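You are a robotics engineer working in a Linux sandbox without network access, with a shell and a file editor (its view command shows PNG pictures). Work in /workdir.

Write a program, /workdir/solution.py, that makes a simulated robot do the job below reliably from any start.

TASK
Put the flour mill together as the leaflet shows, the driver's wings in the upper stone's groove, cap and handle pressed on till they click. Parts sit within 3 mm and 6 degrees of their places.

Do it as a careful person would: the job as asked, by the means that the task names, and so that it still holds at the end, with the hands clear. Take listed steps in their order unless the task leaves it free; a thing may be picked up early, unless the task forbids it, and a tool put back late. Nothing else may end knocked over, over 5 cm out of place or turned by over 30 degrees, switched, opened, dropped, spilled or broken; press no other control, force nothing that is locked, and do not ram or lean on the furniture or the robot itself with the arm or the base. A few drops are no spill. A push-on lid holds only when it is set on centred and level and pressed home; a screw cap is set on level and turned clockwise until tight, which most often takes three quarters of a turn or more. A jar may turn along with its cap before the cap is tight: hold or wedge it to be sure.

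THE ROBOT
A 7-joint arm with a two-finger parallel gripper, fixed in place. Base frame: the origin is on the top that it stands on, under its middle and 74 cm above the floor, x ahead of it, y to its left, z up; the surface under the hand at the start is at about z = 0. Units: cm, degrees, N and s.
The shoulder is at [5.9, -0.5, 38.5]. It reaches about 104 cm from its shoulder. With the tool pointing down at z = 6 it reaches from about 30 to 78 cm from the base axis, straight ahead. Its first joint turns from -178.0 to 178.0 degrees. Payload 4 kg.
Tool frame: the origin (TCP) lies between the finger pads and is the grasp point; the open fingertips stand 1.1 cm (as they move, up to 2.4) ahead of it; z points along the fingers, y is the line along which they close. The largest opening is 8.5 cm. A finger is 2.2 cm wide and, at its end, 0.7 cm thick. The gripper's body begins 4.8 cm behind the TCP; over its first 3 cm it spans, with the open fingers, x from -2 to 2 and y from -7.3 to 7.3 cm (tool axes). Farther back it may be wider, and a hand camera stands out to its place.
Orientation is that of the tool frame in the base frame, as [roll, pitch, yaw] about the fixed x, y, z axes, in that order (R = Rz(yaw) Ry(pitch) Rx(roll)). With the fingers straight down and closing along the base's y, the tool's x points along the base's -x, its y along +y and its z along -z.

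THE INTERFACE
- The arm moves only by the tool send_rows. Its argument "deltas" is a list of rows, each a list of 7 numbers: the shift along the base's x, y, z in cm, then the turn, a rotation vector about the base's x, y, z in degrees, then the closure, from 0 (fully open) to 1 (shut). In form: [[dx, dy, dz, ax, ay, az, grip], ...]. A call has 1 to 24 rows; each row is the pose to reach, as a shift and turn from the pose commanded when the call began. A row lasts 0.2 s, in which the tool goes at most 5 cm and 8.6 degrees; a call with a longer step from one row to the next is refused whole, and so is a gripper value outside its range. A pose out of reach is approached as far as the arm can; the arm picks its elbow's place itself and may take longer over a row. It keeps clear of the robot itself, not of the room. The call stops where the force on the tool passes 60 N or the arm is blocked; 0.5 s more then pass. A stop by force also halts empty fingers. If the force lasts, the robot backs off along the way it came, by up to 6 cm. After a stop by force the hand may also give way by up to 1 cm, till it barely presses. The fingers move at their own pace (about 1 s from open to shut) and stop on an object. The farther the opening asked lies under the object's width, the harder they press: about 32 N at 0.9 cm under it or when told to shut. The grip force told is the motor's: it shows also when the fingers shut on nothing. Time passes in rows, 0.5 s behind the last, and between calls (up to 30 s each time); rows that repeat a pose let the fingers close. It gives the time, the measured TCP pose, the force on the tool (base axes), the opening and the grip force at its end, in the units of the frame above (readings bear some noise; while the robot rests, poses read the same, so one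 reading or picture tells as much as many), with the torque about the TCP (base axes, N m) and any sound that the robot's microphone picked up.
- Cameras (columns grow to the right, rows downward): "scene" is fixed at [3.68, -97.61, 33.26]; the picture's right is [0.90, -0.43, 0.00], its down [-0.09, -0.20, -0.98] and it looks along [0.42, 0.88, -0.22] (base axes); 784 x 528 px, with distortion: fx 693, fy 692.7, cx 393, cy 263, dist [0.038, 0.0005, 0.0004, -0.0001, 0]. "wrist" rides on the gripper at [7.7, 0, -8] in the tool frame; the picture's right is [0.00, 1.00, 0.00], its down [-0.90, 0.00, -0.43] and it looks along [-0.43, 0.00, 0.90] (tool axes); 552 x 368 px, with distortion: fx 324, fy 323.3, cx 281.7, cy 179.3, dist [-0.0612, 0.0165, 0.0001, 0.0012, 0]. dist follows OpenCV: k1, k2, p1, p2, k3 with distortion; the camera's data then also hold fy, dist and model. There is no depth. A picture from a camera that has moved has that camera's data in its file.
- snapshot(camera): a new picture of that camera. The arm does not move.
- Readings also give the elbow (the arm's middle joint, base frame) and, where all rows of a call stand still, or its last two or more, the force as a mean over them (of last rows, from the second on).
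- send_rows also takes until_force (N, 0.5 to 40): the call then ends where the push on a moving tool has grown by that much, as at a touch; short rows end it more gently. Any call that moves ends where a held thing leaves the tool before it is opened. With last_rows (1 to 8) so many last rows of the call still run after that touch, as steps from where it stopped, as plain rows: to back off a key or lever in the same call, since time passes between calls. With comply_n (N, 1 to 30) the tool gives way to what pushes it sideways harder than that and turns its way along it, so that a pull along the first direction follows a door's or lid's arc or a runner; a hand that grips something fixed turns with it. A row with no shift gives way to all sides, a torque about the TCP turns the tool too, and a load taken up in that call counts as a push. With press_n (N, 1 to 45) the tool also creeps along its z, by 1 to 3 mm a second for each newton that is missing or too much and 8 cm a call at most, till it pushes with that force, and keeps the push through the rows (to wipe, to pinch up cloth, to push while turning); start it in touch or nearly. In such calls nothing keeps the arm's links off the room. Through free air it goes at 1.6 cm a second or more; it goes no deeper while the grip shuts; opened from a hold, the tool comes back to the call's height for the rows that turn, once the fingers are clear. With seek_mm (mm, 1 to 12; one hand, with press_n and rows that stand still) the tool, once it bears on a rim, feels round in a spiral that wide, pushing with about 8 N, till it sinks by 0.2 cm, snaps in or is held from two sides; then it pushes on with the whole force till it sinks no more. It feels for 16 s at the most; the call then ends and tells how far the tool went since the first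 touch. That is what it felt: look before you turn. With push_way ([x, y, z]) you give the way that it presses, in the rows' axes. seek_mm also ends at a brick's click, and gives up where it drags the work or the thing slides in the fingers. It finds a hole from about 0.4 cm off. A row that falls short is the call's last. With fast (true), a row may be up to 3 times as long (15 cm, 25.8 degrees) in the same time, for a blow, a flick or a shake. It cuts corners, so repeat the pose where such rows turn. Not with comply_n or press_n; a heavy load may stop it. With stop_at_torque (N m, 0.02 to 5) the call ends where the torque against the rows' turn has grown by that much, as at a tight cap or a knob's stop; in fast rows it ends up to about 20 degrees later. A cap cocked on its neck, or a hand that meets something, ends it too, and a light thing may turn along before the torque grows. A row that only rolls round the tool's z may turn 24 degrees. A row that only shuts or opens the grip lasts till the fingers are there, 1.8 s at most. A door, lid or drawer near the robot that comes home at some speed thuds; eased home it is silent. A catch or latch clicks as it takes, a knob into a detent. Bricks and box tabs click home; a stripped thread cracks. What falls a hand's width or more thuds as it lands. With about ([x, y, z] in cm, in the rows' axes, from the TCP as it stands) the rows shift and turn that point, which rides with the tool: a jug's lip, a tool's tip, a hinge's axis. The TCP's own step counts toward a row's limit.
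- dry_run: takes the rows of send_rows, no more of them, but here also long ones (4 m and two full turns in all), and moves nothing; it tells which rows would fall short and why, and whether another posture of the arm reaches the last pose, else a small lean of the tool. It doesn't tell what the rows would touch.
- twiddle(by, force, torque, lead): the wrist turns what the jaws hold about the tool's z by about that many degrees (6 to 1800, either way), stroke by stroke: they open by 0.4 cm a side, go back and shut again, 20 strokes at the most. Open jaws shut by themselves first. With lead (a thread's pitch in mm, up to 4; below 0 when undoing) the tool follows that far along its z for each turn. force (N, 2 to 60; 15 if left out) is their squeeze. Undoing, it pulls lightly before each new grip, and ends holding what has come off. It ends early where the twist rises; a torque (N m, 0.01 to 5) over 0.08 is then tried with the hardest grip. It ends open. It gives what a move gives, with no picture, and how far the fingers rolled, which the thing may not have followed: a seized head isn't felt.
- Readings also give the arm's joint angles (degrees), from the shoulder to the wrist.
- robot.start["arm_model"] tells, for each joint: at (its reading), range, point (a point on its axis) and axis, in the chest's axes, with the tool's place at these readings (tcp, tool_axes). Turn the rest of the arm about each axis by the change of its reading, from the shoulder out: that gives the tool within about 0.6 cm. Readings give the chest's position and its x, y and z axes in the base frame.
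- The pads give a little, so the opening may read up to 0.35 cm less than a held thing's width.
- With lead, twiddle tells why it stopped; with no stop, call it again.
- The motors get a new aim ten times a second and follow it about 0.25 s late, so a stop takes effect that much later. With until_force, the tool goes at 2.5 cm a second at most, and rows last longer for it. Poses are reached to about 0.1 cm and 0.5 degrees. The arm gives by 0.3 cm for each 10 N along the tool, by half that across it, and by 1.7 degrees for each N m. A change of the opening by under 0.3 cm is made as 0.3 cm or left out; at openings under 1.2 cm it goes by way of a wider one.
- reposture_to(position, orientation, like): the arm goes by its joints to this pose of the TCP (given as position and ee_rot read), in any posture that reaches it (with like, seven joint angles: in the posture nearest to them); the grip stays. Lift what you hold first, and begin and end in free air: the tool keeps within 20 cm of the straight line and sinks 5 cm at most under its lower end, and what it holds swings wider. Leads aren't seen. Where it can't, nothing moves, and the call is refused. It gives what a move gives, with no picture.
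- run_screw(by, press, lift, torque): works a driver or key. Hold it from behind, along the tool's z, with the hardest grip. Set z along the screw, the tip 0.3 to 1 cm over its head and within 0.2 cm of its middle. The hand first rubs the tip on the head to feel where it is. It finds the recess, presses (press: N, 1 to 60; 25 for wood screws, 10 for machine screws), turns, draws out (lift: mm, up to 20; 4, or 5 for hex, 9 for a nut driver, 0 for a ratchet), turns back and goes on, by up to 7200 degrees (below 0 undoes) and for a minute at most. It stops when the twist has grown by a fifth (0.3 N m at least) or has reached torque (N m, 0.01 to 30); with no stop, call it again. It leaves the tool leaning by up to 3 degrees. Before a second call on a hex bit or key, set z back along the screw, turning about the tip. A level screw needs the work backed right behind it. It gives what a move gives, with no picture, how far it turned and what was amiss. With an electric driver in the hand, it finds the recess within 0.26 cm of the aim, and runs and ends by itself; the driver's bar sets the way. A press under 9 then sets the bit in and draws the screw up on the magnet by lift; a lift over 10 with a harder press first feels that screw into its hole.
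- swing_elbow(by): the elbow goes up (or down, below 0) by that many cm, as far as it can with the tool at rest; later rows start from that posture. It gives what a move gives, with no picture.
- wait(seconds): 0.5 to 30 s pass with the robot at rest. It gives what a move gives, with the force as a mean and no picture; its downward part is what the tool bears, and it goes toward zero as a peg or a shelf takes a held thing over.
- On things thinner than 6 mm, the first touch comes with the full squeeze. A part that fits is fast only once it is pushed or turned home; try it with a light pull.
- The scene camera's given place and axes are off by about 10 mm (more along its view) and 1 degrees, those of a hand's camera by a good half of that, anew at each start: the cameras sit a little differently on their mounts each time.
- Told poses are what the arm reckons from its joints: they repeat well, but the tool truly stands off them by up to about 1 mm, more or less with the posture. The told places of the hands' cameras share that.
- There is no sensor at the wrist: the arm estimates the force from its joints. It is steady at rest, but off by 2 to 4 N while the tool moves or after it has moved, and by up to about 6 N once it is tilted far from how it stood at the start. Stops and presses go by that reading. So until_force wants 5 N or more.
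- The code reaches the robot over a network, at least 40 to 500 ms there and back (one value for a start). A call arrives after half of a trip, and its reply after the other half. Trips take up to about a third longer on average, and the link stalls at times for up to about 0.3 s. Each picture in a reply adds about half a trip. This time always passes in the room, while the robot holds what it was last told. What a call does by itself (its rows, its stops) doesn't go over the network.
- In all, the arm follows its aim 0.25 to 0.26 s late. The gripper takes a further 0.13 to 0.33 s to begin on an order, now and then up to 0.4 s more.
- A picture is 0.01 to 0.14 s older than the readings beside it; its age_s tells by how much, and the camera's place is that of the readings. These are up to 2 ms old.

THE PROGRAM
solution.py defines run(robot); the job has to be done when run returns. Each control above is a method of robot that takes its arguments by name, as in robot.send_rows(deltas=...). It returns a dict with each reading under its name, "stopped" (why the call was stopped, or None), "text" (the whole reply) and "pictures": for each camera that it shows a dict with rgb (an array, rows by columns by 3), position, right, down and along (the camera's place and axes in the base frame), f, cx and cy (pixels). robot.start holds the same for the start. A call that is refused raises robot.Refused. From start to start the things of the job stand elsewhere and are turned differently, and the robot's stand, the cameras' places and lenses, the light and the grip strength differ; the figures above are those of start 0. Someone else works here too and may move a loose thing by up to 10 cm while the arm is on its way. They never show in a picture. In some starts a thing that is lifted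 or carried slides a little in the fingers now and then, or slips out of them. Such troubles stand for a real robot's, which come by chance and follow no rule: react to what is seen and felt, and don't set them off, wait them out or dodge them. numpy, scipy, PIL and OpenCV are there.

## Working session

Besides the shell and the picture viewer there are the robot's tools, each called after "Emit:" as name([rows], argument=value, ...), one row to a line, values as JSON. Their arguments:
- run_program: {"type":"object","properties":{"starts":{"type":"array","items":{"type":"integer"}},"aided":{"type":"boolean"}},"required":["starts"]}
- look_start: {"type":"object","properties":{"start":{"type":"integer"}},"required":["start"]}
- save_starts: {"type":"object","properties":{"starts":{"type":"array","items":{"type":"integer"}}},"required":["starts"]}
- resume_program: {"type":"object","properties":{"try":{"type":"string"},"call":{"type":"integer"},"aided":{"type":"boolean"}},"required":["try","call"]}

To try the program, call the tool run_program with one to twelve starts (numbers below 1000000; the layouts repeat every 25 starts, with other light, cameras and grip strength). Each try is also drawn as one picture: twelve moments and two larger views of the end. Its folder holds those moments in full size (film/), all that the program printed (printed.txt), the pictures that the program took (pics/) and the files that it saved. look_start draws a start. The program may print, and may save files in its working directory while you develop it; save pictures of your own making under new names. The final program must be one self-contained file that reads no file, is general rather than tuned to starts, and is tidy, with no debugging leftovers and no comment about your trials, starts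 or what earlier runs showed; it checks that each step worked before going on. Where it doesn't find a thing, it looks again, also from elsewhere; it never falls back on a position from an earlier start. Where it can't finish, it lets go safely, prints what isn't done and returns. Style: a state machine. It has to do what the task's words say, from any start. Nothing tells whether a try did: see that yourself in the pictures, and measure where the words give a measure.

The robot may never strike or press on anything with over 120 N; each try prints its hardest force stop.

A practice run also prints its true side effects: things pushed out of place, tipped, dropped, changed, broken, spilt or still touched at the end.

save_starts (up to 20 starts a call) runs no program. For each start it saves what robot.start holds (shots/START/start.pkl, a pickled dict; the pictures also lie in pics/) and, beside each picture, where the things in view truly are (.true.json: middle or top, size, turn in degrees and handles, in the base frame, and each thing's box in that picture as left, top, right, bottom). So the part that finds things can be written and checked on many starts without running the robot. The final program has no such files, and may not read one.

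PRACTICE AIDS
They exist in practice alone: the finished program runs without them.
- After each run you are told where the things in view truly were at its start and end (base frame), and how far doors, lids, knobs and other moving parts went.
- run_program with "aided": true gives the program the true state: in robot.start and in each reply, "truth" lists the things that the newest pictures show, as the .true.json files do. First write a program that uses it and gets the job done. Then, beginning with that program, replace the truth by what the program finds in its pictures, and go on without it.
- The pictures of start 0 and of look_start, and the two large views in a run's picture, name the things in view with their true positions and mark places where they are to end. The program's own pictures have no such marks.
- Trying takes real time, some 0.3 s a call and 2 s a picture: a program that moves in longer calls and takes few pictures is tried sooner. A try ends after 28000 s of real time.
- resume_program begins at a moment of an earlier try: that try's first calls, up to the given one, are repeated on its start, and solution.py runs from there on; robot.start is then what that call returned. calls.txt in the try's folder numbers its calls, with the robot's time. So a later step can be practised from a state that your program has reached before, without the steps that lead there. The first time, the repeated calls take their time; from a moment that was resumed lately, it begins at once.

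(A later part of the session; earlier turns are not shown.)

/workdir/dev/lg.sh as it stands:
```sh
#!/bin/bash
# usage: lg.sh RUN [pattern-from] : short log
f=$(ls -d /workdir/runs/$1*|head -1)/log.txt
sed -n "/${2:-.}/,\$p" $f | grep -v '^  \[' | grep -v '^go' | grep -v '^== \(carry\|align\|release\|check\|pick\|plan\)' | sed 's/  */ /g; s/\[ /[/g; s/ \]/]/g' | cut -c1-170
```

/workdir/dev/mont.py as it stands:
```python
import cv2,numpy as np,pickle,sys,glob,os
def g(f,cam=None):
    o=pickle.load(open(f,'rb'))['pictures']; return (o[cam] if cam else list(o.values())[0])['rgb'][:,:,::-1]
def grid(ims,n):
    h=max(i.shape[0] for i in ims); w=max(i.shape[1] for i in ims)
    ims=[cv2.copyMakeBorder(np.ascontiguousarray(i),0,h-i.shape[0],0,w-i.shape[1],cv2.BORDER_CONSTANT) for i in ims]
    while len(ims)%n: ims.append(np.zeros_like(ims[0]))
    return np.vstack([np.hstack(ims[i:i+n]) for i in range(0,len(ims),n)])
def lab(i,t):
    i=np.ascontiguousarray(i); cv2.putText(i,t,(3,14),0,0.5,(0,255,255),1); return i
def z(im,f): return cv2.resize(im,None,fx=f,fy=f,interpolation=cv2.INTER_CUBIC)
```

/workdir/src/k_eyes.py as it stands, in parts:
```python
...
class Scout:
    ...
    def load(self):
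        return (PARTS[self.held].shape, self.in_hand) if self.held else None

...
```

View /workdir/runs/018_start5/film.png

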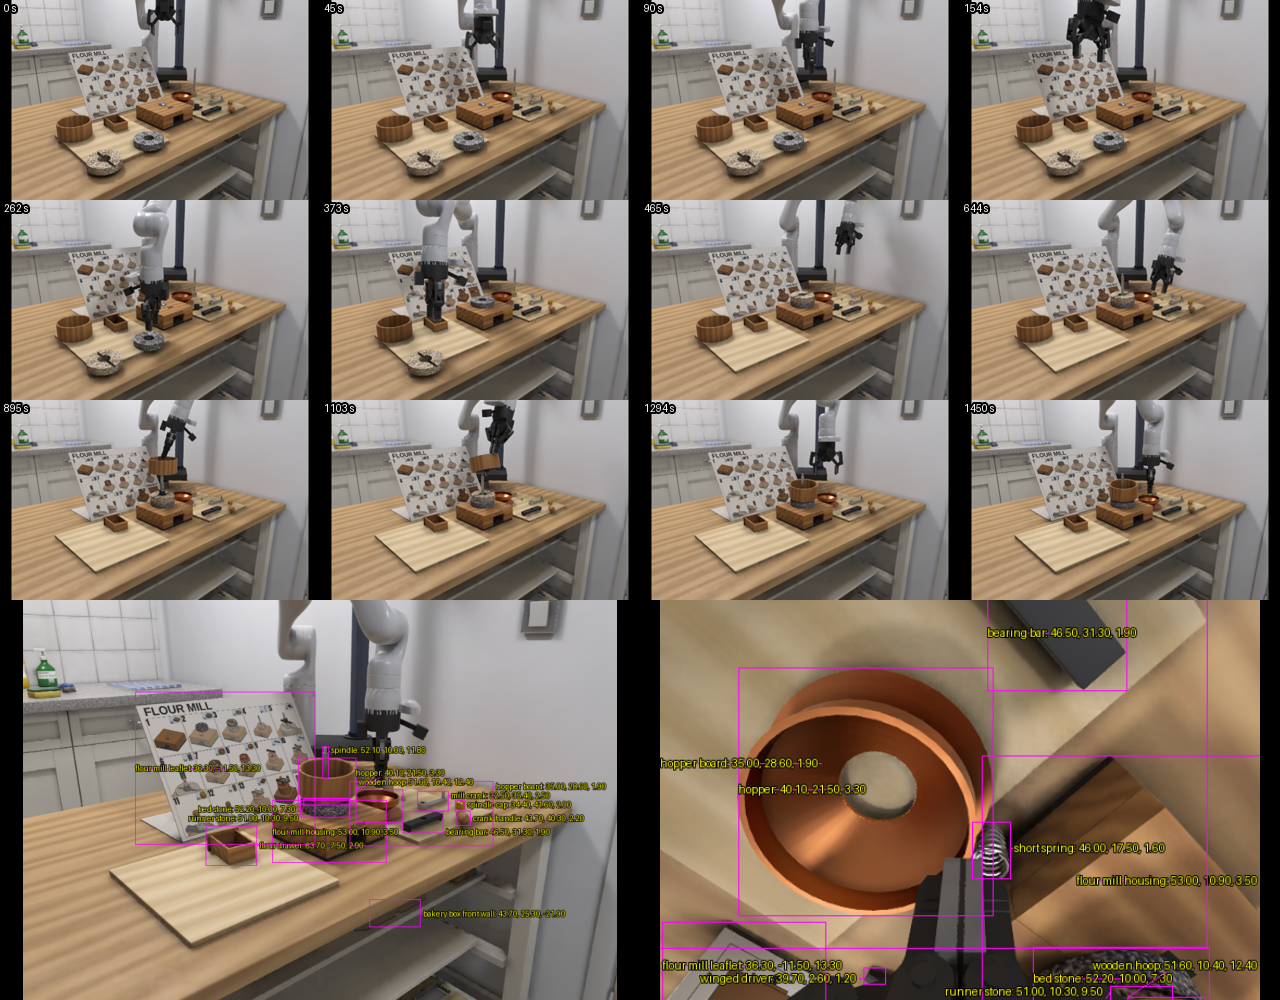

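```bash
cd /workdir && dev/lg.sh 018_start5 | grep -v '^seek' | tail -n +121 | grep -v descend | cut -c1-150 | head -60; echo ======; dev/lg.sh 018_start7 | grep -v '^seek\|^before\|^guide' | awk '/descend/{n++; if(n>2) next} !/descend/{n=0} {print}' | cut -c1-150 | head -150
```

```text
== recover hoop
== locate hoop
measure hoop 0.53 at [51.36 11.89 14.] yaw -3.5 tilt 6.5 ERR [-0.14 0.09 0.2] y0.0 t-0
plan 3.2 [-0.71 5.56 7.14] 0.11 [21.47 47.32 18.46 -2.68 -13.2 -9.76] 2.58 2.6 [16.59 51.47 13.53 -17.22 -10.01 -59.73] 2.58 False
before pick [0.31] 0.31 [-0.03 0.01 0. -0. 0.01 0.]
gripped 0.55 0.58 [-0. -0.09 -0.05]
held 0.13 [-0.27 0.24 -0.6 0.07 -0.12 -0.] at [51.89 10.4 25.06] yaw -43.2 tilt 0.2 ERR [-1.01 -0.5 1.46] y0.0 t-19 ***
held 0.22 [0.18 -0.17 -2.67 0.36 -0.46 0.] at [52.28 10.04 20.97] yaw -43.2 tilt 0.6 ERR [-0.82 -0.56 -1.33] y0.0 t-18 ***
held 0.3 [-0.07 0.02 -1.35 -0.07 -0.06 -0.] at [51.98 10.23 22.29] yaw -43.2 tilt 0.1 ERR [-0.82 -0.57 -2.71] y0.0 t-18 ***
held 0.31 [-0.03 -0. 0.03 0.11 -0.15 0.01] at [52.07 10.15 23.67] yaw -43.2 tilt 0.2 ERR [-0.83 -0.65 -2.63] y0.0 t-18 ***
guide [0.33] [-0.04 -0.07 -0. 0. -0. -0.] at [52.85 11.01 3.68] yaw 136.9 tilt 0.1 ERR [-0.15 0.11 0.18] y-0.1 t0
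== insert hoop
spindle [-0.01 -0.06 4.06 -0.01 0.32 6.31] at [52.02 10.15 12.] yaw 143.2 tilt 0.2 ERR [-0.08 0.15 0.2] y-1.8 t0
check 0.46 [0.62 3.14 3.06 0.] at [51.51 10.46 12.23] yaw -43.2 tilt 3.1 ERR [-0.09 0.06 -0.17] y0.0 t-4
== locate hopper
measure hopper 0.62 at [34.56 18.47 3.56] yaw 0.0 tilt 0.0 ERR [-0.04 0.07 0.26] y0.0 t0
plan 3.2 [0. 4.78 6.41] 0.15 [32.53 38.78 7.67 0. 0. 87.48] 2.44 0.13 [10.07 51.46 17.59 0.04 0.08 66.78] 1.74 False
before pick [0.5] 0.5 [-0. -0.03 -0.02 0.15 0.03 -0.05]
gripped 0.35 0.44 [0.03 0.02 -0.05]
!! setback pick it is not in the fingers
== recover hopper
== locate hopper
measure hopper 0.62 at [36.48 19.37 3.56] yaw -4.3 tilt 0.0 ERR [-0.12 0.07 0.26] y0.0 t0
plan 3.2 [0. 4.78 6.41] 0.02 [31.64 40.87 7.67 0. 0. 84.02] 2.44 0.13 [10.07 51.46 17.59 0.04 0.08 66.78] 1.74 False
before pick [0.5] 0.5 [-0.03 -0.04 -0.01 0.12 0.03 -0.07]
gripped 0.35 0.44 [0.05 -0.03 -0.05]
!! setback pick it is not in the fingers
== recover hopper
== locate hopper
measure hopper 0.62 at [36.81 20.7 3.57] yaw 3.2 tilt 0.0 ERR [-0.09 0.1 0.27] y0.0 t0
plan 3.2 [0. 4.78 6.41] 0.0 [33.82 41.9 7.68 0. 0. 89.39] 2.44 0.13 [10.07 51.46 17.59 0.04 0.08 66.78] 1.74 False
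before pick [0.52] 0.52 [0.03 -0.04 -0.02 0.14 0.05 -0.08]
gripped 0.35 0.44 [0.04 0.01 -0.01]
!! setback pick it is not in the fingers
== recover hopper
== locate hopper
measure hopper 0.62 at [39.23 22.6 3.57] yaw 4.0 tilt 0.0 ERR [-0.07 0.1 0.27] y0.0 t0
plan 3.2 [0. 4.78 6.41] 0.0 [29.76 43.68 7.69 0. 0. 49.22] 2.44 0.13 [10.07 51.46 17.59 0.04 0.08 66.78] 1.74 False
before pick [0.49] 0.49 [-0.02 -0.04 -0.01 0.08 -0.05 -0.09]
gripped 0.4 0.44 [0.06 -0.04 -0.01]
!! setback pick it is not in the fingers
== recover hopper
== locate hopper
measure hopper 0.6 at [39.81 21.66 3.55] yaw -0.5 tilt 0.0 ERR [-0.09 0.06 0.25] y0.0 t0
plan 3.2 [0. 4.78 6.41] 0.0 [29.27 44.23 7.66 0. 0. 60.26] 2.44 0.13 [10.07 51.46 17.59 0.04 0.08 66.78] 1.74 False
before pick [0.5] 0.5 [-0.03 -0.02 -0. 0.09 -0.02 -0.01]
gripped 0.4 0.44 [0.06 -0.07 -0.01]
!! setback pick it is not in the fingers
== give_up hopper
======
== start bed stone
mount [-0.3 0.18 0.27 0.05 0.19 -0.39] [0.65] at [53.31 11.24 3.63] yaw 130.7 tilt 0.1 ERR [0.01 -0.06 0.13] y-0.3 t0
wall 59.43
socket [0.43 0.1 0.11 0.08 0.1 0.12 0.19 0.11] at [22.91 25.09 8.76] yaw 135.1 tilt 0.2 ERR [-0.09 -0.01 -0.04] y0.1 t0
== locate bed stone
measure bed stone 0.62 at [76.88 6.57 2.2] yaw 2.6 tilt 0.4 ERR [-0.02 -0.03 0.1] y0.0 t0
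plan 2.0 [0. 3.21 3.45] 0.0 [7.88 71.4 4.54 -0.3 -0.2 -5.33] 5.58 0.8 [14.4 50.38 9.77 -0.1 0.09 -63.67] 5.58 False
gripped 3.52 3.58 [0.08 0.02 0.01]
held 0.53 [-0.08 0.12 0.08 0.48 0.35 -0.05] at [52.27 10.47 11.61] yaw -49.0 tilt 0.5 ERR [0.07 -0.03 0.21] y0.0 t1
held 0.6 [0. 0. 0.01 0.03 0.1 -0.14] at [52.41 10.48 9.53] yaw -49.6 tilt 0.4 ERR [0.01 -0.02 0.13] y0.0 t0
== insert bed stone
 descend False 0.05 [0. 0. 0. 0. 0. 0.] [0.4 1.7 -2.3] 0
check 0.66 [0.02 0.02 0.37 0.] at [52.39 10.42 7.45] yaw -49.1 tilt 0.4 ERR [-0.01 0.02 0.15] y0.0 t0
== locate runner stone
measure runner stone 0.5 at [88.27 -1.96 1.8] yaw 138.4 tilt 10.0 ERR [0.17 0.14 -0.2] y0.4 t-1
plan 1.5 [-2.19 2.44 2.97] 3.3 [1.05 82.48 3.29 -12.08 -21.67 169.59] 4.88 2.69 [8.9 46.53 11.51 14.12 26.5 -28.33] 4.88 False
gripped 3.64 3.58 [0.02 0.01 0.09]
held 0.36 [-0.06 0.06 0.28 0.56 0.05 0.97] at [52.3 10.52 13.23] yaw 131.8 tilt 0.4 ERR [-0. 0.12 0.13] y-0.2 t-1
held 0.47 [-0.02 0.01 -0.02 0.26 0.02 0.06] at [52.33 10.43 10.91] yaw 130.5 tilt 0.2 ERR [-0.07 0.13 0.11] y0.5 t0
== insert runner stone
 descend False 0.06 [0. 0. 0. 0. 0. 0.] [-0.5 0.7 -1.1] 0
check 0.57 [0.16 -0.01 0.34 0.08] at [52.46 10.31 9.63] yaw 130.9 tilt 0.5 ERR [-0.04 0.01 0.13] y-0.1 t0
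== locate spindle
measure spindle 0.47 at [22.97 25.07 8.85] yaw -137.3 tilt 0.2 ERR [-0.03 -0.03 0.05] y-2.3 t0
plan 0.0 [0. 0. 13.02] 0.12 [55.9 30.29 14.12 -0.05 0.23 -103.25] 2.87 0.0 [12.71 47.61 17.16 -0.09 0.09 118.09] 2.87 False
gripped 0.92 0.87 [0.08 -0.07 0.02]
held 0.35 [-0.09 0.08 0.21 0.3 0.14 4.84] at [52.27 10.69 22.04] yaw 135.4 tilt 0.4 ERR [-0.13 0.19 0.34] y5.4 t0
held 0.4 [0.01 -0.01 -0.02 0.17 0.12 0.47] at [52.44 10.5 19.77] yaw 131.5 tilt 0.2 ERR [-0.06 0.2 0.27] y5.5 t0
== insert spindle
 descend False 0.17 [0. 0. 0. 0. 0. 0.] [0.5 1.1 1.9] 0
spindle [0.02 -0.03 4.02 -0.25 -0.13 -3.43] at [52.36 10.44 11.91] yaw 127.3 tilt 0.2 ERR [0.06 0.04 0.11] y2.3 t0
check 0.4 [0.01 0.02 0.28 -3.43] at [52.36 10.44 11.91] yaw 128.5 tilt 0.2 ERR [0.06 0.04 0.11] y3.5 t0
== locate driver
measure driver 0.66 at [42.79 25.06 2.3] yaw 135.0 tilt 0.0 ERR [-0.01 -0.04 0.1] y0.0 t0
plan 2.0 [-0.6 0. 3.74] 0.25 [35.02 44.41 4.84 -19.7 -3.47 100.] 4.36 1.93 [13.33 47.26 13.67 -17.84 -9.12 117.44] 4.36 False
gripped 2.31 2.36 [-0.02 0.07 0.05]
held 0.55 [-0.03 -0.03 0.13 0.09 0.39 -0.38] at [52.32 10.43 24.26] yaw -53.0 tilt 0.5 ERR [0.02 0.03 0.16] y0.0 t0
held 0.62 [-0.03 0.05 0.04 0.25 0.03 0.12] at [52.33 10.46 22.24] yaw -52.8 tilt 0.3 ERR [-0.07 0.06 0.14] y0.2 t0
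== insert driver
 descend False 0.06 [0. 0. 0. 0. 0. 0.] [-0.7 2.1 1.4] 0
spindle [0.02 -0.02 4.01 0.32 -1.51 -1.08] at [52.54 10.34 11.9] yaw 129.7 tilt 1.5 ERR [0.04 -0.06 0.1] y-1.3 t-0
check 0.43 [0.17 -0.08 0.59 0.15] at [52.49 10.32 11.06] yaw -49.1 tilt 0.5 ERR [-0.01 -0.08 0.06] y-0.1 t0
== locate spring
measure spring 0.59 at [28.27 34.44 2.55] yaw -4.6 tilt 0.0 ERR [-0.03 -0.06 -0.05] y0.0 t0
plan 0.2 [0.4 0. 3.4] 0.56 [57.68 41.03 4.37 -29.98 1.18 87.75] 4.06 0.76 [13.13 47.35 15.73 -26.67 -13.83 117.66] 4.06 False
gripped 2.12 2.06 [-0.06 0.03 0.04]
held 0.46 [0.11 -0.17 0.07 -0.09 -0.33 -0.] at [52.81 10.11 24.57] yaw 129.7 tilt 0.5 ERR [0.11 -0.19 -0.03] y0.0 t1
held 0.56 [0.01 -0.06 -0.03 -0.17 -0.73 -0.01] at [52.78 10.23 22.44] yaw 129.6 tilt 0.6 ERR [0.18 -0.27 -0.06] y0.0 t-0
== insert spring
 descend False -0.13 [0. 0. 0. 0. 0. 0.] [-1. 2.8 2.1] 0
spindle [0.03 -0.01 4. -0.24 -0.07 -0.82] at [52.34 10.44 11.89] yaw 129.9 tilt 0.1 ERR [0.04 0.04 0.09] y-1.1 t0
check 0.47 [0.13 -0.01 1.18 0.] at [52.31 10.56 13.91] yaw 130.9 tilt 1.3 ERR [0.01 -0.04 0.11] y0.0 t1
== locate hoop
measure hoop 0.55 at [71.51 -28.47 3.48] yaw 0.6 tilt 6.0 ERR [0.01 0.03 0.18] y0.0 t0
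plan 0.6 [0.4 5.56 6.3] 0.12 [-25.45 66.36 7.06 -12.41 -6.49 116.04] 2.58 1.25 [16.56 51.99 13.82 15.42 12.73 -50.83] 1.38 False
gripped 0.71 0.58 [0.04 0.04 -0.06]
held 0.4 [-0.16 0.2 0.01 -0.53 0.2 -0.02] at [52.19 10.55 25.63] yaw -34.4 tilt 0.7 ERR [0.09 -0.05 0.23] y0.0 t-0
held 0.52 [0.02 0.01 -0. -0.1 -0.01 -0.09] at [52.38 10.37 23.64] yaw -34.5 tilt 0.8 ERR [0.08 -0.03 0.14] y0.0 t-0
== insert hoop
 descend False 3.23 [0. 0. 0. 0. 0. 0.] [0.7 1.4 1.3] 0
held 0.45 [0. 0. -0.01 -0.86 0.2 0.02] at [52.51 10.4 12.33] yaw -34.0 tilt 1.1 ERR [0.11 0. 0.23] y0.0 t0
 descend False 3.27 [-0.04 0.04 -0. 0. 0. 0.5] [1.2 3. 1.6] 0
 descend False 3.26 [0.01 -0.08 0. -0. -0. -1.] [0.3 2.4 0.4] 0
held 0.45 [-0. 0.01 0. -0.58 0.04 0.02] at [52.56 10.45 12.36] yaw -38.1 tilt 0.7 ERR [0.06 -0.05 0.26] y0.0 t-0
 descend False 3.27 [-0.17 0.07 0. 0. 0. 0.] [1. 1.4 1.6] 0
 descend False 3.28 [0.08 -0.17 0. 0. 0. 5.] [1.2 3. 1.3] 0
!! setback insert it does not go in
== recover hoop
held 0.13 [0.05 0.01 -1.05 -0.26 0.19 0.01] at [52.5 10.43 24.54] yaw -34.4 tilt 0.5 ERR [-0.6 -0.37 1.04] y0.0 t-14 ***
held 0.28 [0.04 0.09 -2.69 0.23 0.24 -0.04] at [52.45 10.51 20.89] yaw -34.4 tilt 0.2 ERR [-0.65 -0.19 -1.71] y0.0 t-15 ***
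held 0.29 [0.03 -0.02 0.02 0.28 0.2 -0.03] at [52.45 10.4 23.64] yaw -34.5 tilt 0.3 ERR [-0.65 -0.3 -1.66] y0.0 t-15 ***
== insert hoop
 descend True 1.29 [0. 0. 0. 0. 0. 0.] [0. 1.9 0.6] 0
spindle [0.08 0. 4.01 0.27 -0.57 1.9] at [52.44 10.44 11.89] yaw 132.6 tilt 0.7 ERR [0.04 0.04 0.09] y-3.4 t-0
check 0.5 [0.62 3.26 0.32 0.] at [52.95 10.08 12.29] yaw -34.3 tilt 0.4 ERR [0.05 -0.02 0.09] y0.0 t0
== locate hopper
measure hopper 0.64 at [32.39 20.19 3.44] yaw -1.8 tilt 0.0 ERR [-0.01 -0.01 0.14] y0.0 t0
plan 3.2 [0. 4.78 6.41] 0.24 [38.14 37.99 7.55 -0. 0. -84.96] 2.44 2.38 [17.96 45.53 17.54 -0.09 0.1 22.73] 2.44 False
gripped 0.32 0.44 [0.11 -0.03 -0.]
held 0.39 [-0.11 -0.05 -0.73 0.86 0.98 -0.] at [52.77 10.2 24.43] yaw 40.7 tilt 1.4 ERR [0.17 -0.2 -0.17] y0.0 t-5
held 0.59 [-0.03 -0.03 0.52 3.34 1.16 -0.11] at [52.9 10.18 23.49] yaw 40.6 tilt 3.4 ERR [0.1 -0.02 0.09] y0.0 t-2
held 0.62 [0.01 0.04 0.21 1. 0.71 -0.08] at [52.9 10.27 23.36] yaw 40.8 tilt 1.0 ERR [-0. 0.07 0.16] y0.0 t0
== insert hopper
 descend False 3.28 [0. 0. 0. 0. 0. 0.] [-0.6 1.1 -1.6] 0
held 0.54 [0.01 0.01 0.03 -0.21 -0.15 -0.05] at [53.05 10.08 16.78] yaw 40.7 tilt 0.5 ERR [0.05 -0.02 0.18] y0.0 t0
 descend False 3.28 [-0.04 0.04 -0. 0. 0. 0.5] [-0.5 1.1 -1.3] 0
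 descend False 3.29 [0.01 -0.08 0. -0. -0. -1.] [-0.3 1.7 -0.4] 0
held 0.54 [-0.01 -0. 0. -0.24 -0.15 -0.09] at [53.08 10.16 16.77] yaw 36.6 tilt 0.5 ERR [0.08 0.06 0.17] y0.0 t1
 descend False 3.24 [-0.17 0.07 0. 0. 0. 0.] [1.2 2.1 -1.1] 0
 descend False 3.29 [0.08 -0.17 0. 0. 0. 5.] [-0.7 3.8 -0.8] 0
!! setback insert it does not go in
== recover hopper
held 0.53 [-0.01 0.01 0.03 1. 0.64 -0.09] at [53. 10.14 25.13] yaw 40.6 tilt 1.2 ERR [-0. 0.04 0.23] y0.0 t0
held 0.62 [0.01 0.01 -0. 0.05 0.05 -0.15] at [52.96 10.1 23.16] yaw 40.5 tilt 0.2 ERR [0.06 -0. 0.26] y0.0 t0
== insert hopper
 descend False 3.28 [0. 0. 0. 0. 0. 0.] [-0.5 1.4 -0.8] 0
held 0.54 [0.01 0.01 -0.01 -0.57 -0.29 -0.08] at [52.91 10.05 16.77] yaw 40.4 tilt 0.5 ERR [0.01 0.05 0.17] y0.0 t0
 descend False 3.26 [-0.04 0.04 -0. 0. 0. 0.5] [-0.2 1.8 -1.7] 0
 descend False 3.26 [0.01 -0.08 0. -0. -0. -1.] [0.8 1.3 -1.4] 0
held 0.54 [0.02 0. -0.03 -0.54 -0.27 -0.09] at [53.05 10.11 16.76] yaw 36.8 tilt 0.7 ERR [0.05 0.01 0.16] y0.0 t-0
 descend False 3.25 [-0.17 0.07 0. 0. 0. 0.] [-0.9 0.7 -0.8] 0
 descend False 3.25 [0.08 -0.17 0. 0. 0. 5.] [-1.3 1.8 0.] 0
!! setback insert it does not go in
== recover hopper
held 0.53 [-0. 0.03 0.02 1.49 1.51 -0.09] at [52.84 10.12 25.02] yaw 40.6 tilt 2.1 ERR [0.04 0.02 0.22] y0.0 t0
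held 0.61 [0.01 -0. -0.01 0.14 0.2 -0.13] at [52.86 10.07 23.25] yaw 40.5 tilt 0.2 ERR [0.06 0.07 0.25] y0.0 t0
== insert hopper
 descend False 3.25 [0. 0. 0. 0. 0. 0.] [-0.4 1.7 -0.1] 0
held 0.53 [0. -0.01 -0.02 -0.81 -0.61 -0.06] at [52.88 9.99 16.73] yaw 40.4 tilt 0.9 ERR [-0.02 0.09 0.23] y0.0 t-0
 descend False 3.24 [-0.04 0.04 -0. 0. 0. 0.5] [0.4 2.6 -0.9] 0
 descend False 3.23 [0.01 -0.08 0. -0. -0. -1.] [0.4 2.4 -0.1] 0
held 0.55 [0.01 -0. -0.05 -0.82 -0.41 -0.08] at [53.06 10.05 16.73] yaw 36.9 tilt 1.0 ERR [0.06 0.05 0.23] y0.0 t-0
 descend False 3.21 [-0.17 0.07 0. 0. 0. 0.] [-0.4 2.3 -0.2] 0
 descend False 3.23 [0.08 -0.17 0. 0. 0. 5.] [-0.5 2.6 0.4] 0
!! setback insert it does not go in
== recover hopper
held 0.3 [-0.11 -0.38 -1.96 0.38 0.1 -0.02] at [52.75 9.59 23.21] yaw 40.6 tilt 0.2 ERR [0.25 -0.71 -0.99] y0.0 t-10 ***
held 0.36 [0.03 0.01 0.04 0.46 0.18 -0.03] at [52.88 10.04 23.29] yaw 41.0 tilt 0.4 ERR [0.28 -0.66 -0.91] y0.0 t-10 ***
== insert hopper
 descend False 1.96 [0. 0. 0. 0. 0. 0.] [-1. 2. 3.3] 0
!! setback insert it is not in the fingers
== recover hopper
spindle [0.09 0. 4. -1.38 -0.45 5.16] at [52.27 10.3 11.88] yaw 135.9 tilt 1.3 ERR [-0.03 -0. 0.08] y-8.1 t-1
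check 0.64 [0.4 3.26 2.75 0.] at [52.66 10.74 16.69] yaw 41.2 tilt 2.6 ERR [0.06 0.04 0.09] y0.0 t-0
== locate bar
measure bar 0.65 at [49.45 32.71 1.96] yaw 138.1 tilt 0.0 ERR [0.05 0.01 0.06] y0.1 t0
plan 3.2 [0. 0. 3.55] 0.0 [36.97 54.38 4.66 -0. 0. 101.1] 4.2 1.31 [12.65 47.58 18.58 -0.09 0.09 118.05] 3.0 False
gripped 2.19 2.2 [-0.02 -0.01 0.01]
held 0.49 [-0.02 -0.03 0.06 -0.05 0.02 0.13] at [52.08 10.17 23.84] yaw 136.1 tilt 0.5 ERR [-0.02 -0.03 0.14] y0.1 t1
held 0.57 [-0. 0. 0.01 -0.02 0.02 -0.] at [52.16 10.12 21.78] yaw 135.5 tilt 0.2 ERR [-0.04 0.02 0.18] y-0.5 t0
== insert bar
 descend False 3.25 [0. 0. 0. 0. 0. 0.] [0.3 2.2 -0.8] 0
held 0.47 [0.01 -0. 0.01 0.62 0.46 0.01] at [52.23 10.22 19.18] yaw 136.1 tilt 1.0 ERR [0.03 0.02 0.18] y0.1 t-0
 descend False 3.29 [-0.04 0.04 -0. 0. 0. 0.5] [0. 1.8 -0.1] 0
 descend False 3.29 [0.01 -0.08 0. -0. -0. -1.] [-0.4 1.7 0.] 0
held 0.51 [-0. 0. 0. 0.8 0.49 -0.] at [52.22 10.1 19.04] yaw 131.9 tilt 0.9 ERR [0.02 -0. 0.14] y-0.1 t-0
 descend False 3.12 [-0.17 0.07 0. 0. 0. 0.] [0.8 3.2 -3.] 0
 descend False 3.06 [0.08 -0.17 0. 0. 0. 5.] [-0.1 2.2 0.7] 0
!! setback insert it does not go in
== recover bar
held 0.48 [-0. 0. 0.01 0.82 0.66 -0.06] at [51.8 9.81 23.78] yaw 135.6 tilt 1.0 ERR [0. 0.01 0.18] y-0.4 t-0
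held 0.56 [-0. 0. -0. 0.05 -0.08 0.] at [52.19 10.14 21.77] yaw 135.6 tilt 0.2 ERR [-0.01 0.04 0.17] y-0.4 t0
== insert bar
 descend False 3.03 [0. 0. 0. 0. 0. 0.] [-0.2 1.8 0.2] 0
held 0.45 [0. -0. 0. 0.42 0.46 0.02] at [52.14 10.13 18.96] yaw 135.8 tilt 0.9 ERR [-0.06 0.03 0.16] y-0.2 t-0
 descend False 3.07 [-0.04 0.04 -0. 0. 0. 0.5] [0. 1.8 -1.8] 0
 descend False 3.04 [0.01 -0.08 0. -0. -0. -1.] [0.5 1.7 0.8] 0
held 0.5 [-0. 0. 0.01 0.76 0.6 -0.03] at [52.02 9.88 18.9] yaw 131.0 tilt 1.0 ERR [0.02 -0.02 0.2] y0.0 t-0
 descend False 3.03 [-0.17 0.07 0. 0. 0. 0.] [-0.2 2.1 0.7] 0
 descend False 3.01 [0.08 -0.17 0. 0. 0. 5.] [-1.1 1. 0.6] 0
```

View /workdir/runs/018_start7/film.png

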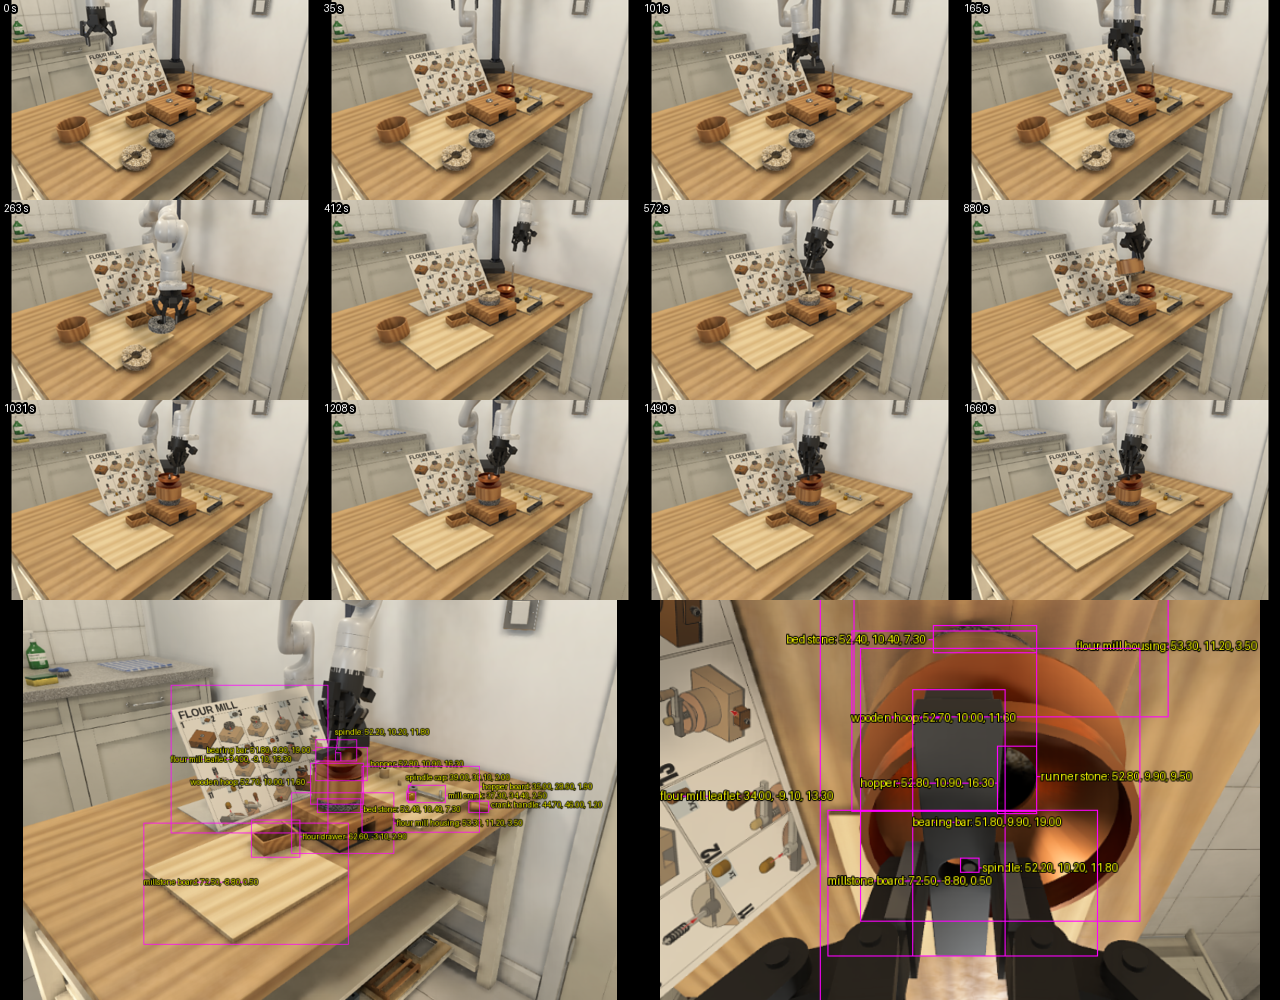

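```bash
cd /workdir && grep -n "hoop\|snap" runs/018_start7/log.txt | sed -n '/locate hoop/,/locate hopper/p' | cut -c1-60 | tr '\n' ';' | cut -c1-1500; echo; sed -n '/== insert hoop/,+14p' runs/018_start7/log.txt | head -16 | cut -c1-330; cat > dev/pics.py <<'EOF'
import sys,pickle,cv2,numpy as np
from mont import grid
run=sys.argv[1]; ns=[int(x) for x in sys.argv[2].split(',')]; n=int(sys.argv[3]) if len(sys.argv)>3 else 3; f=float(sys.argv[4]) if len(sys.argv)>4 else 1
ims=[]
for k in ns:
    im=np.ascontiguousarray(pickle.load(open(f'/workdir/runs/{run}/s{k:04d}.pkl','rb'))['pictures']['wrist']['rgb'][:,:,2::-1]).astype(np.uint8)
    im=cv2.resize(im,None,fx=f,fy=f,interpolation=cv2.INTER_CUBIC); cv2.putText(im,str(k),(3,16),0,0.6,(0,255,255),2); ims.append(im)
cv2.imwrite('/workdir/tmp/m.png',grid(ims,n))
EOF
```

```text
468:== locate hoop;473:  [302] snap;479:  [307] snap;483:  [310] snap;484:measure hoop 0.55 at [ 71.51 -28.47   3.48] yaw 0.6 tilt;485:== plan hoop;487:== pick hoop;492:  [314] snap;499:== carry hoop;505:== align hoop;507:  [324] snap;511:  [327] snap;515:== insert hoop;522:  [334] snap;557:  [360] snap;574:== recover hoop;576:== carry hoop;579:== align hoop;581:  [375] snap;585:  [378] snap;589:  [381] snap;593:== insert hoop;599:== release hoop;603:== check hoop;607:  [392] snap;611:  [395] snap;616:  [399] snap;623:  [402] snap;628:  [406] snap;633:  [410] snap;642:  [414] snap;656:  [423] snap;660:  [426] snap;664:  [429] snap;673:  [434] snap;708:  [460] snap;732:  [475] snap;736:  [478] snap;745:  [483] snap;780:  [509] snap;804:  [524] snap;808:  [527] snap;817:  [532] snap;852:  [558] snap;876:  [573] snap;880:  [576] snap;898:  [586] snap;903:  [590] snap;907:  [593] snap;914:  [596] snap;919:  [600] snap;923:  [603] snap;934:  [609] snap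;947:  [617] snap;951:  [620] snap;959:  [624] snap;994:  [650] snap;1018:  [665] snap;1022:  [668] snap;1030:  [672] snap;1065:  [698] snap;1089:  [713] snap;1093:  [716] snap;1101:  [720] snap;1136:  [746] snap;1160:  [761] snap;1164:  [764] snap;1172:  [768] snap;1207:  [794] snap;1231:  [809] snap;1235:  [812] snap;1243:  [816] snap;1278:  [842] snap;

== insert hoop
  [329]  24x[-0.0,-0.01,-3.32,0.0,-0.0,0.0,1.0] until_force=7.0 p=[55.98,14.68,23.25] F=[0.0,0.6,1.1] w=0.71 q=[25,51,36,70,-38,86,-21]  
  [330]  24x[-0.0,-0.01,-3.34,0.0,0.0,0.0,1.0] until_force=7.0 p=[55.99,14.63,19.95] F=[0.7,0.8,0.9] w=0.71 q=[26,54,36,72,-40,83,-19]  
  [331]  24x[-0.0,-0.01,-3.34,0.0,0.0,0.0,1.0] until_force=7.0 p=[55.96,14.63,16.59] F=[0.0,0.8,0.6] w=0.71 q=[25,56,35,73,-41,79,-17]  
  [332]  20x[-0.0,-0.01,-2.79,0.0,0.0,0.0,1.0] until_force=7.0 p=[56.04,14.68,15.78] F=[0.7,1.4,1.3] w=0.71 q=[25,57,35,74,-41,78,-18] stopped in row 11: the force on the tool changed by as much as was asked; the commanded pose now lies on the row's line,as far along as the tool got ["stopped in row 11: the force on the tool cha
  descend False 3.23 [0. 0. 0. 0. 0. 0.] [0.7 1.4 1.3] 0
  [333] wait seconds=0.5 p=[55.95,14.64,15.81] F=[2.6,1.9,0.6] w=0.71 q=[25,57,34,74,-41,78,-17]  ['mean force: [1.89,1.42,0.25]']
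  [334] snap
held 0.45 [ 0.    0.   -0.01 -0.86  0.2   0.02] at [52.51 10.4  12.33] yaw -34.0 tilt 1.1 ERR [0.11 0.   0.23] y0.0 t0
  [335]  2x[0.0,0.0,0.35,0.0,0.0,0.0,1.0] p=[55.91,14.58,15.99] F=[0.6,0.1,-3.5] w=0.68 q=[25,56,34,74,-41,78,-17]  
  [336]  1x[-0.11,0.03,0.08,0.93,-0.09,0.35,1.0] p=[55.82,14.62,16.17] F=[0.9,0.5,-2.2] w=0.68 q=[24,56,34,75,-41,78,-16]  
  [337]  17x[0.03,-0.03,-2.45,-0.0,-0.0,-0.19,1.0] until_force=7.0 p=[55.91,14.74,15.85] F=[1.2,3.0,1.6] w=0.71 q=[24,57,34,74,-41,78,-16] stopped in row 7: the force on the tool changed by as much as was asked; the commanded pose now lies on the row's line,as far along as the tool got ["stopped in row 7: the force on the tool c
  descend False 3.27 [-0.04  0.04 -0.    0.    0.    0.5 ] [1.2 3.  1.6] 0
  [338]  2x[0.0,0.0,0.35,0.0,0.0,0.0,1.0] p=[55.77,14.53,16.02] F=[-0.2,0.6,-2.7] w=0.71 q=[24,56,34,74,-41,78,-16]  
  [339]  2x[0.16,-0.22,-0.03,-0.0,-0.0,-1.5,1.0] p=[55.97,14.5,16.08] F=[-0.2,1.6,-2.6] w=0.71 q=[24,56,34,74,-42,78,-17]  
== insert hoop
```

```bash
cd /workdir && python dev/pics.py 018_start7 302,307,327,334,392,395 2 1.45
```

```text
(no output)
```

View /workdir/tmp/m.png

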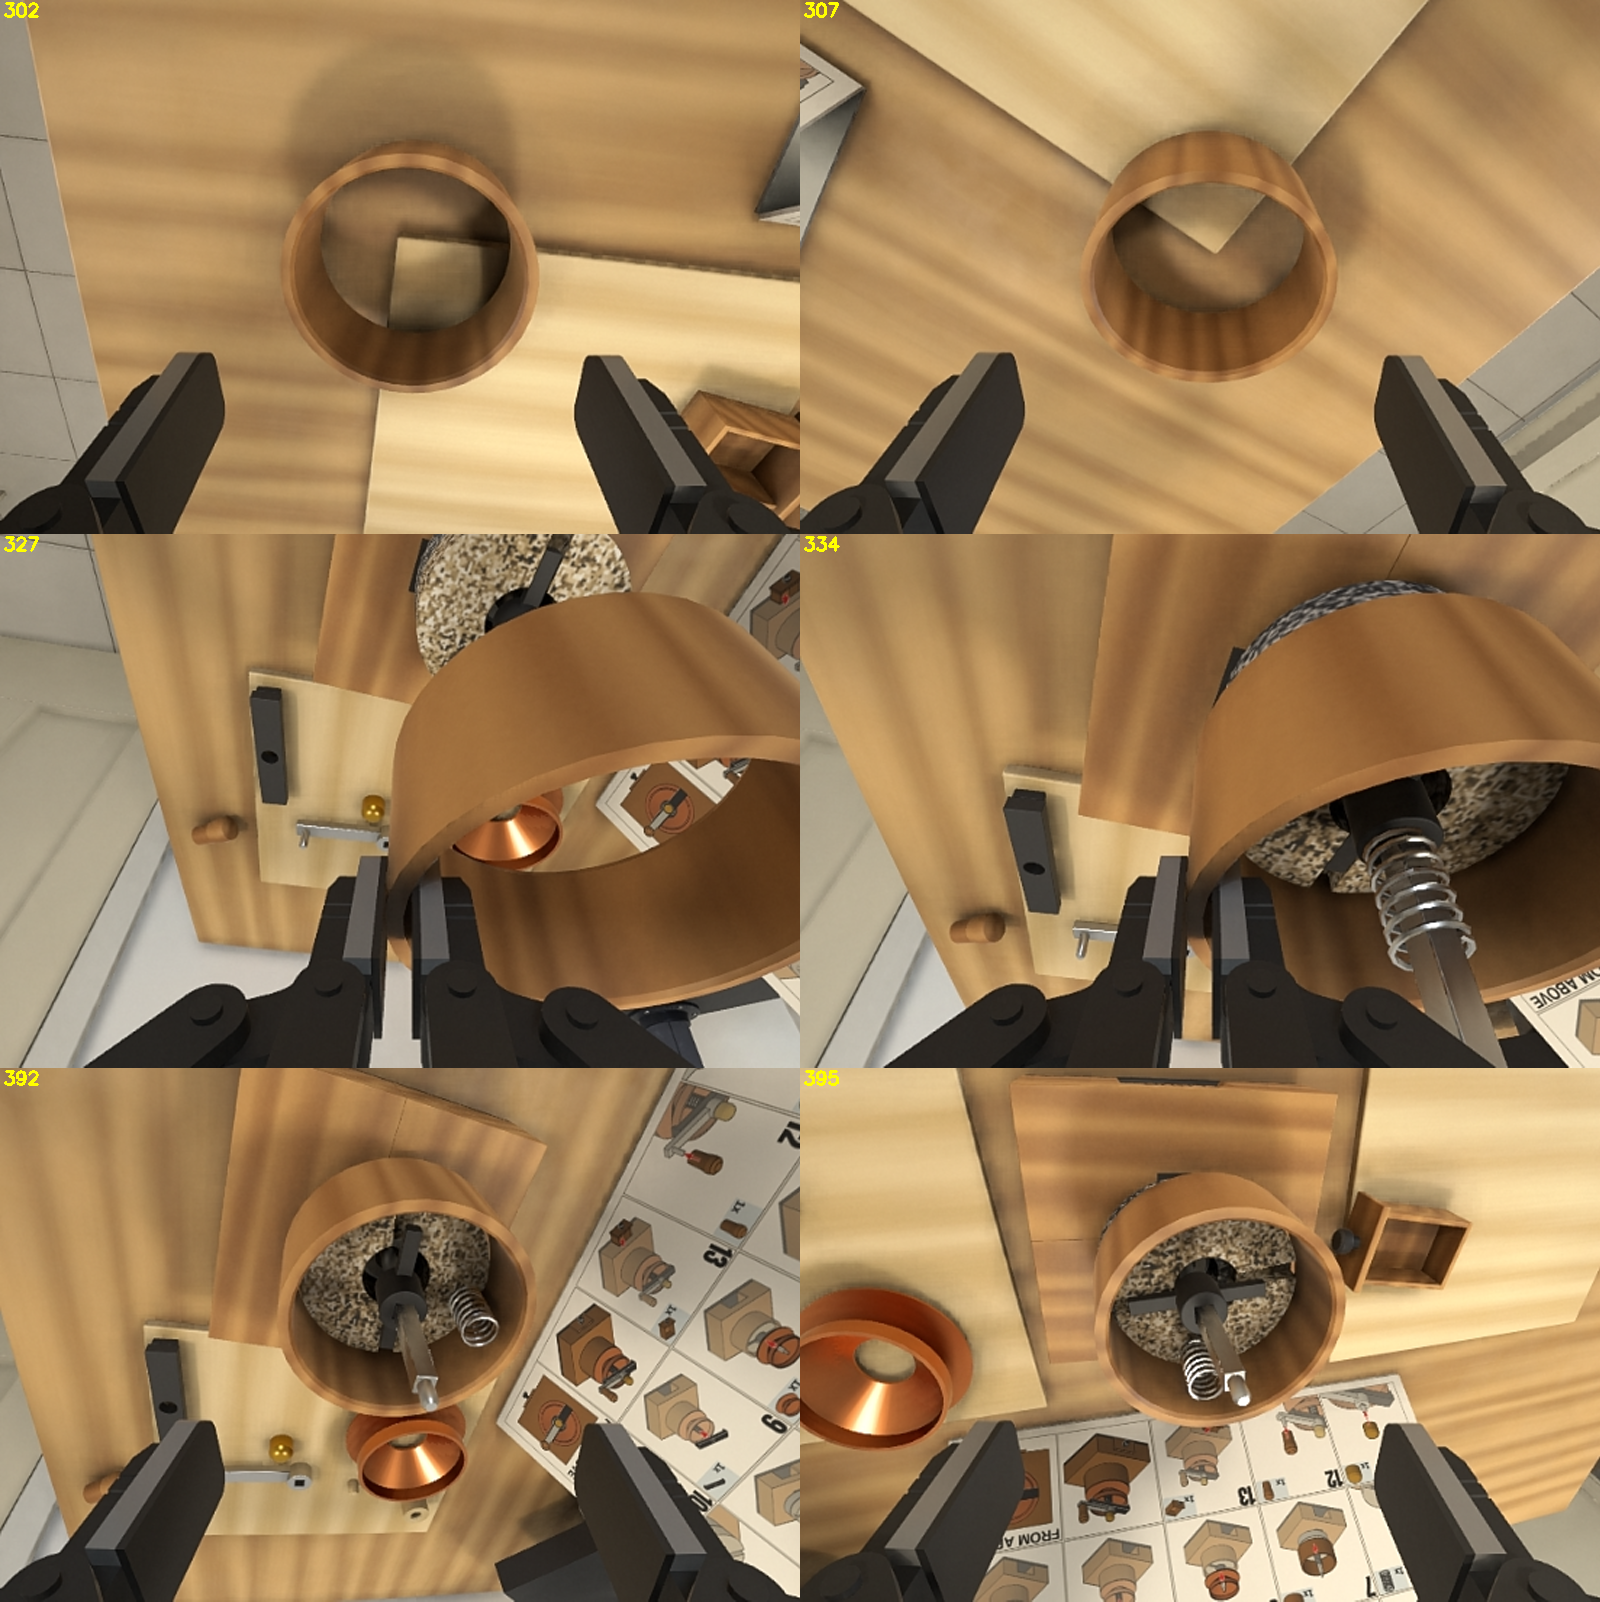

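```bash
cd /workdir && cat > dev/tr.py <<'EOF'
import sys,pickle
run=sys.argv[1]; names=sys.argv[3].split(',')
for k in sys.argv[2].split(','):
    D=pickle.load(open(f'/workdir/runs/{run}/s{int(k):04d}.pkl','rb'))
    print(k,D['contact_force'],'; '.join(f"{t['name'].split()[-1] if 'stone' not in t['name'] else t['name'][:3]} {t['centre']} y{t['yaw']} t{t['tilt']}" for t in D['truth'] if any(n in t['name'] for n in names)))
EOF
python dev/tr.py 018_start7 327,334,360,375,378,381,392 hoop,stone,driver; grep -n "snap\|insert hoop\|recover hoop" runs/018_start5/log.txt | sed -n '/insert hoop/,+9p' | head -12 | tr '\n' ' '; python - <<'EOF'
import pickle
D=pickle.load(open('/workdir/runs/018_start7/s0334.pkl','rb'))
for t in D['truth']:
    if 'hoop' in t['name'] or 'stone' in t['name']: print(t)
EOF
python dev/pics.py 018_start7 375,381,399,310 2 1.45
```

```text
327 [-0.6, 1.1, 0.4] bed [52.4, 10.4, 7.3] y53.0 t0; run [52.5, 10.3, 9.5] y-49.0 t0; hoop [52.3, 10.4, 23.5] y-20.0 t1; driver [52.3, 10.5, 11.0] y131.0 t0; mil [72.5, -8.8, 0.5] y135.0 t0
334 [2.6, 1.9, 0.6] bed [52.4, 10.4, 7.3] y53.0 t0; run [52.4, 10.3, 9.5] y-49.0 t0; hoop [52.4, 10.4, 12.1] y-19.0 t1; driver [52.3, 10.5, 11.0] y132.0 t0; mil [72.5, -8.8, 0.5] y135.0 t0
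360 [1.2, 2.8, 0.9] bed [52.4, 10.4, 7.3] y53.0 t0; run [52.5, 10.4, 9.5] y-53.0 t0; hoop [52.5, 10.5, 12.1] y-23.0 t1; driver [52.4, 10.4, 11.0] y127.0 t0; mil [72.5, -8.8, 0.5] y135.0 t0
375 [-0.2, 0.2, -4.9] bed [52.4, 10.4, 7.3] y53.0 t0; run [53.7, 11.2, 21.0] y-46.0 t16; hoop [53.1, 10.8, 23.5] y-17.0 t15; driver [53.3, 10.9, 22.4] y134.0 t17; mil [72.5, -8.8, 0.5] y135.0 t0
378 [0.2, 1.3, -4.7] bed [52.4, 10.4, 7.3] y53.0 t0; run [53.7, 11.1, 20.0] y-45.0 t16; hoop [53.1, 10.7, 22.6] y-17.0 t15; driver [53.2, 10.9, 21.5] y135.0 t17; mil [72.5, -8.8, 0.5] y135.0 t0
381 [1.3, 0.9, -6.6] bed [52.4, 10.4, 7.3] y53.0 t0; run [53.7, 11.0, 22.8] y-45.0 t16; hoop [53.1, 10.7, 25.3] y-17.0 t15; driver [53.2, 10.8, 24.2] y135.0 t17; mil [72.5, -8.8, 0.5] y135.0 t0
392 [-1.1, 1.2, 0.9] bed [52.4, 10.4, 7.3] y53.0 t0; run [53.0, 10.1, 9.5] y-39.0 t0; hoop [52.9, 10.1, 12.2] y-10.0 t0; driver [52.4, 10.4, 11.8] y137.0 t2; mil [72.5, -8.8, 0.5] y135.0 t0
596:== insert hoop 603:  [389] snap 638:  [415] snap 655:== recover hoop 662:  [430] snap 666:  [433] snap 670:== insert hoop 676:  [439] snap 702:  [457] snap 707:  [461] snap 767:== insert hoop 782:  [507] snap {'name': 'bed stone', 'centre': [52.4, 10.4, 7.3], 'size': [10.0, 10.0, 2.2], 'yaw': 53.0, 'tilt': 0, 'foot_top_z': [6.2, 8.4]}
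{'name': 'runner stone', 'centre': [52.4, 10.3, 9.5], 'size': [10.0, 10.0, 2.2], 'yaw': -49.0, 'tilt': 0, 'foot_top_z': [8.4, 10.6]}
{'name': 'wooden hoop', 'centre': [52.4, 10.4, 12.1], 'size': [11.7, 11.7, 5.4], 'yaw': -19.0, 'tilt': 1, 'foot_top_z': [9.3, 15.0]}
{'name': 'millstone board', 'centre': [72.5, -8.8, 0.5], 'size': [28.0, 30.0, 1.0], 'yaw': 135.0, 'tilt': 0, 'foot_top_z': [0.0, 1.0]}
```

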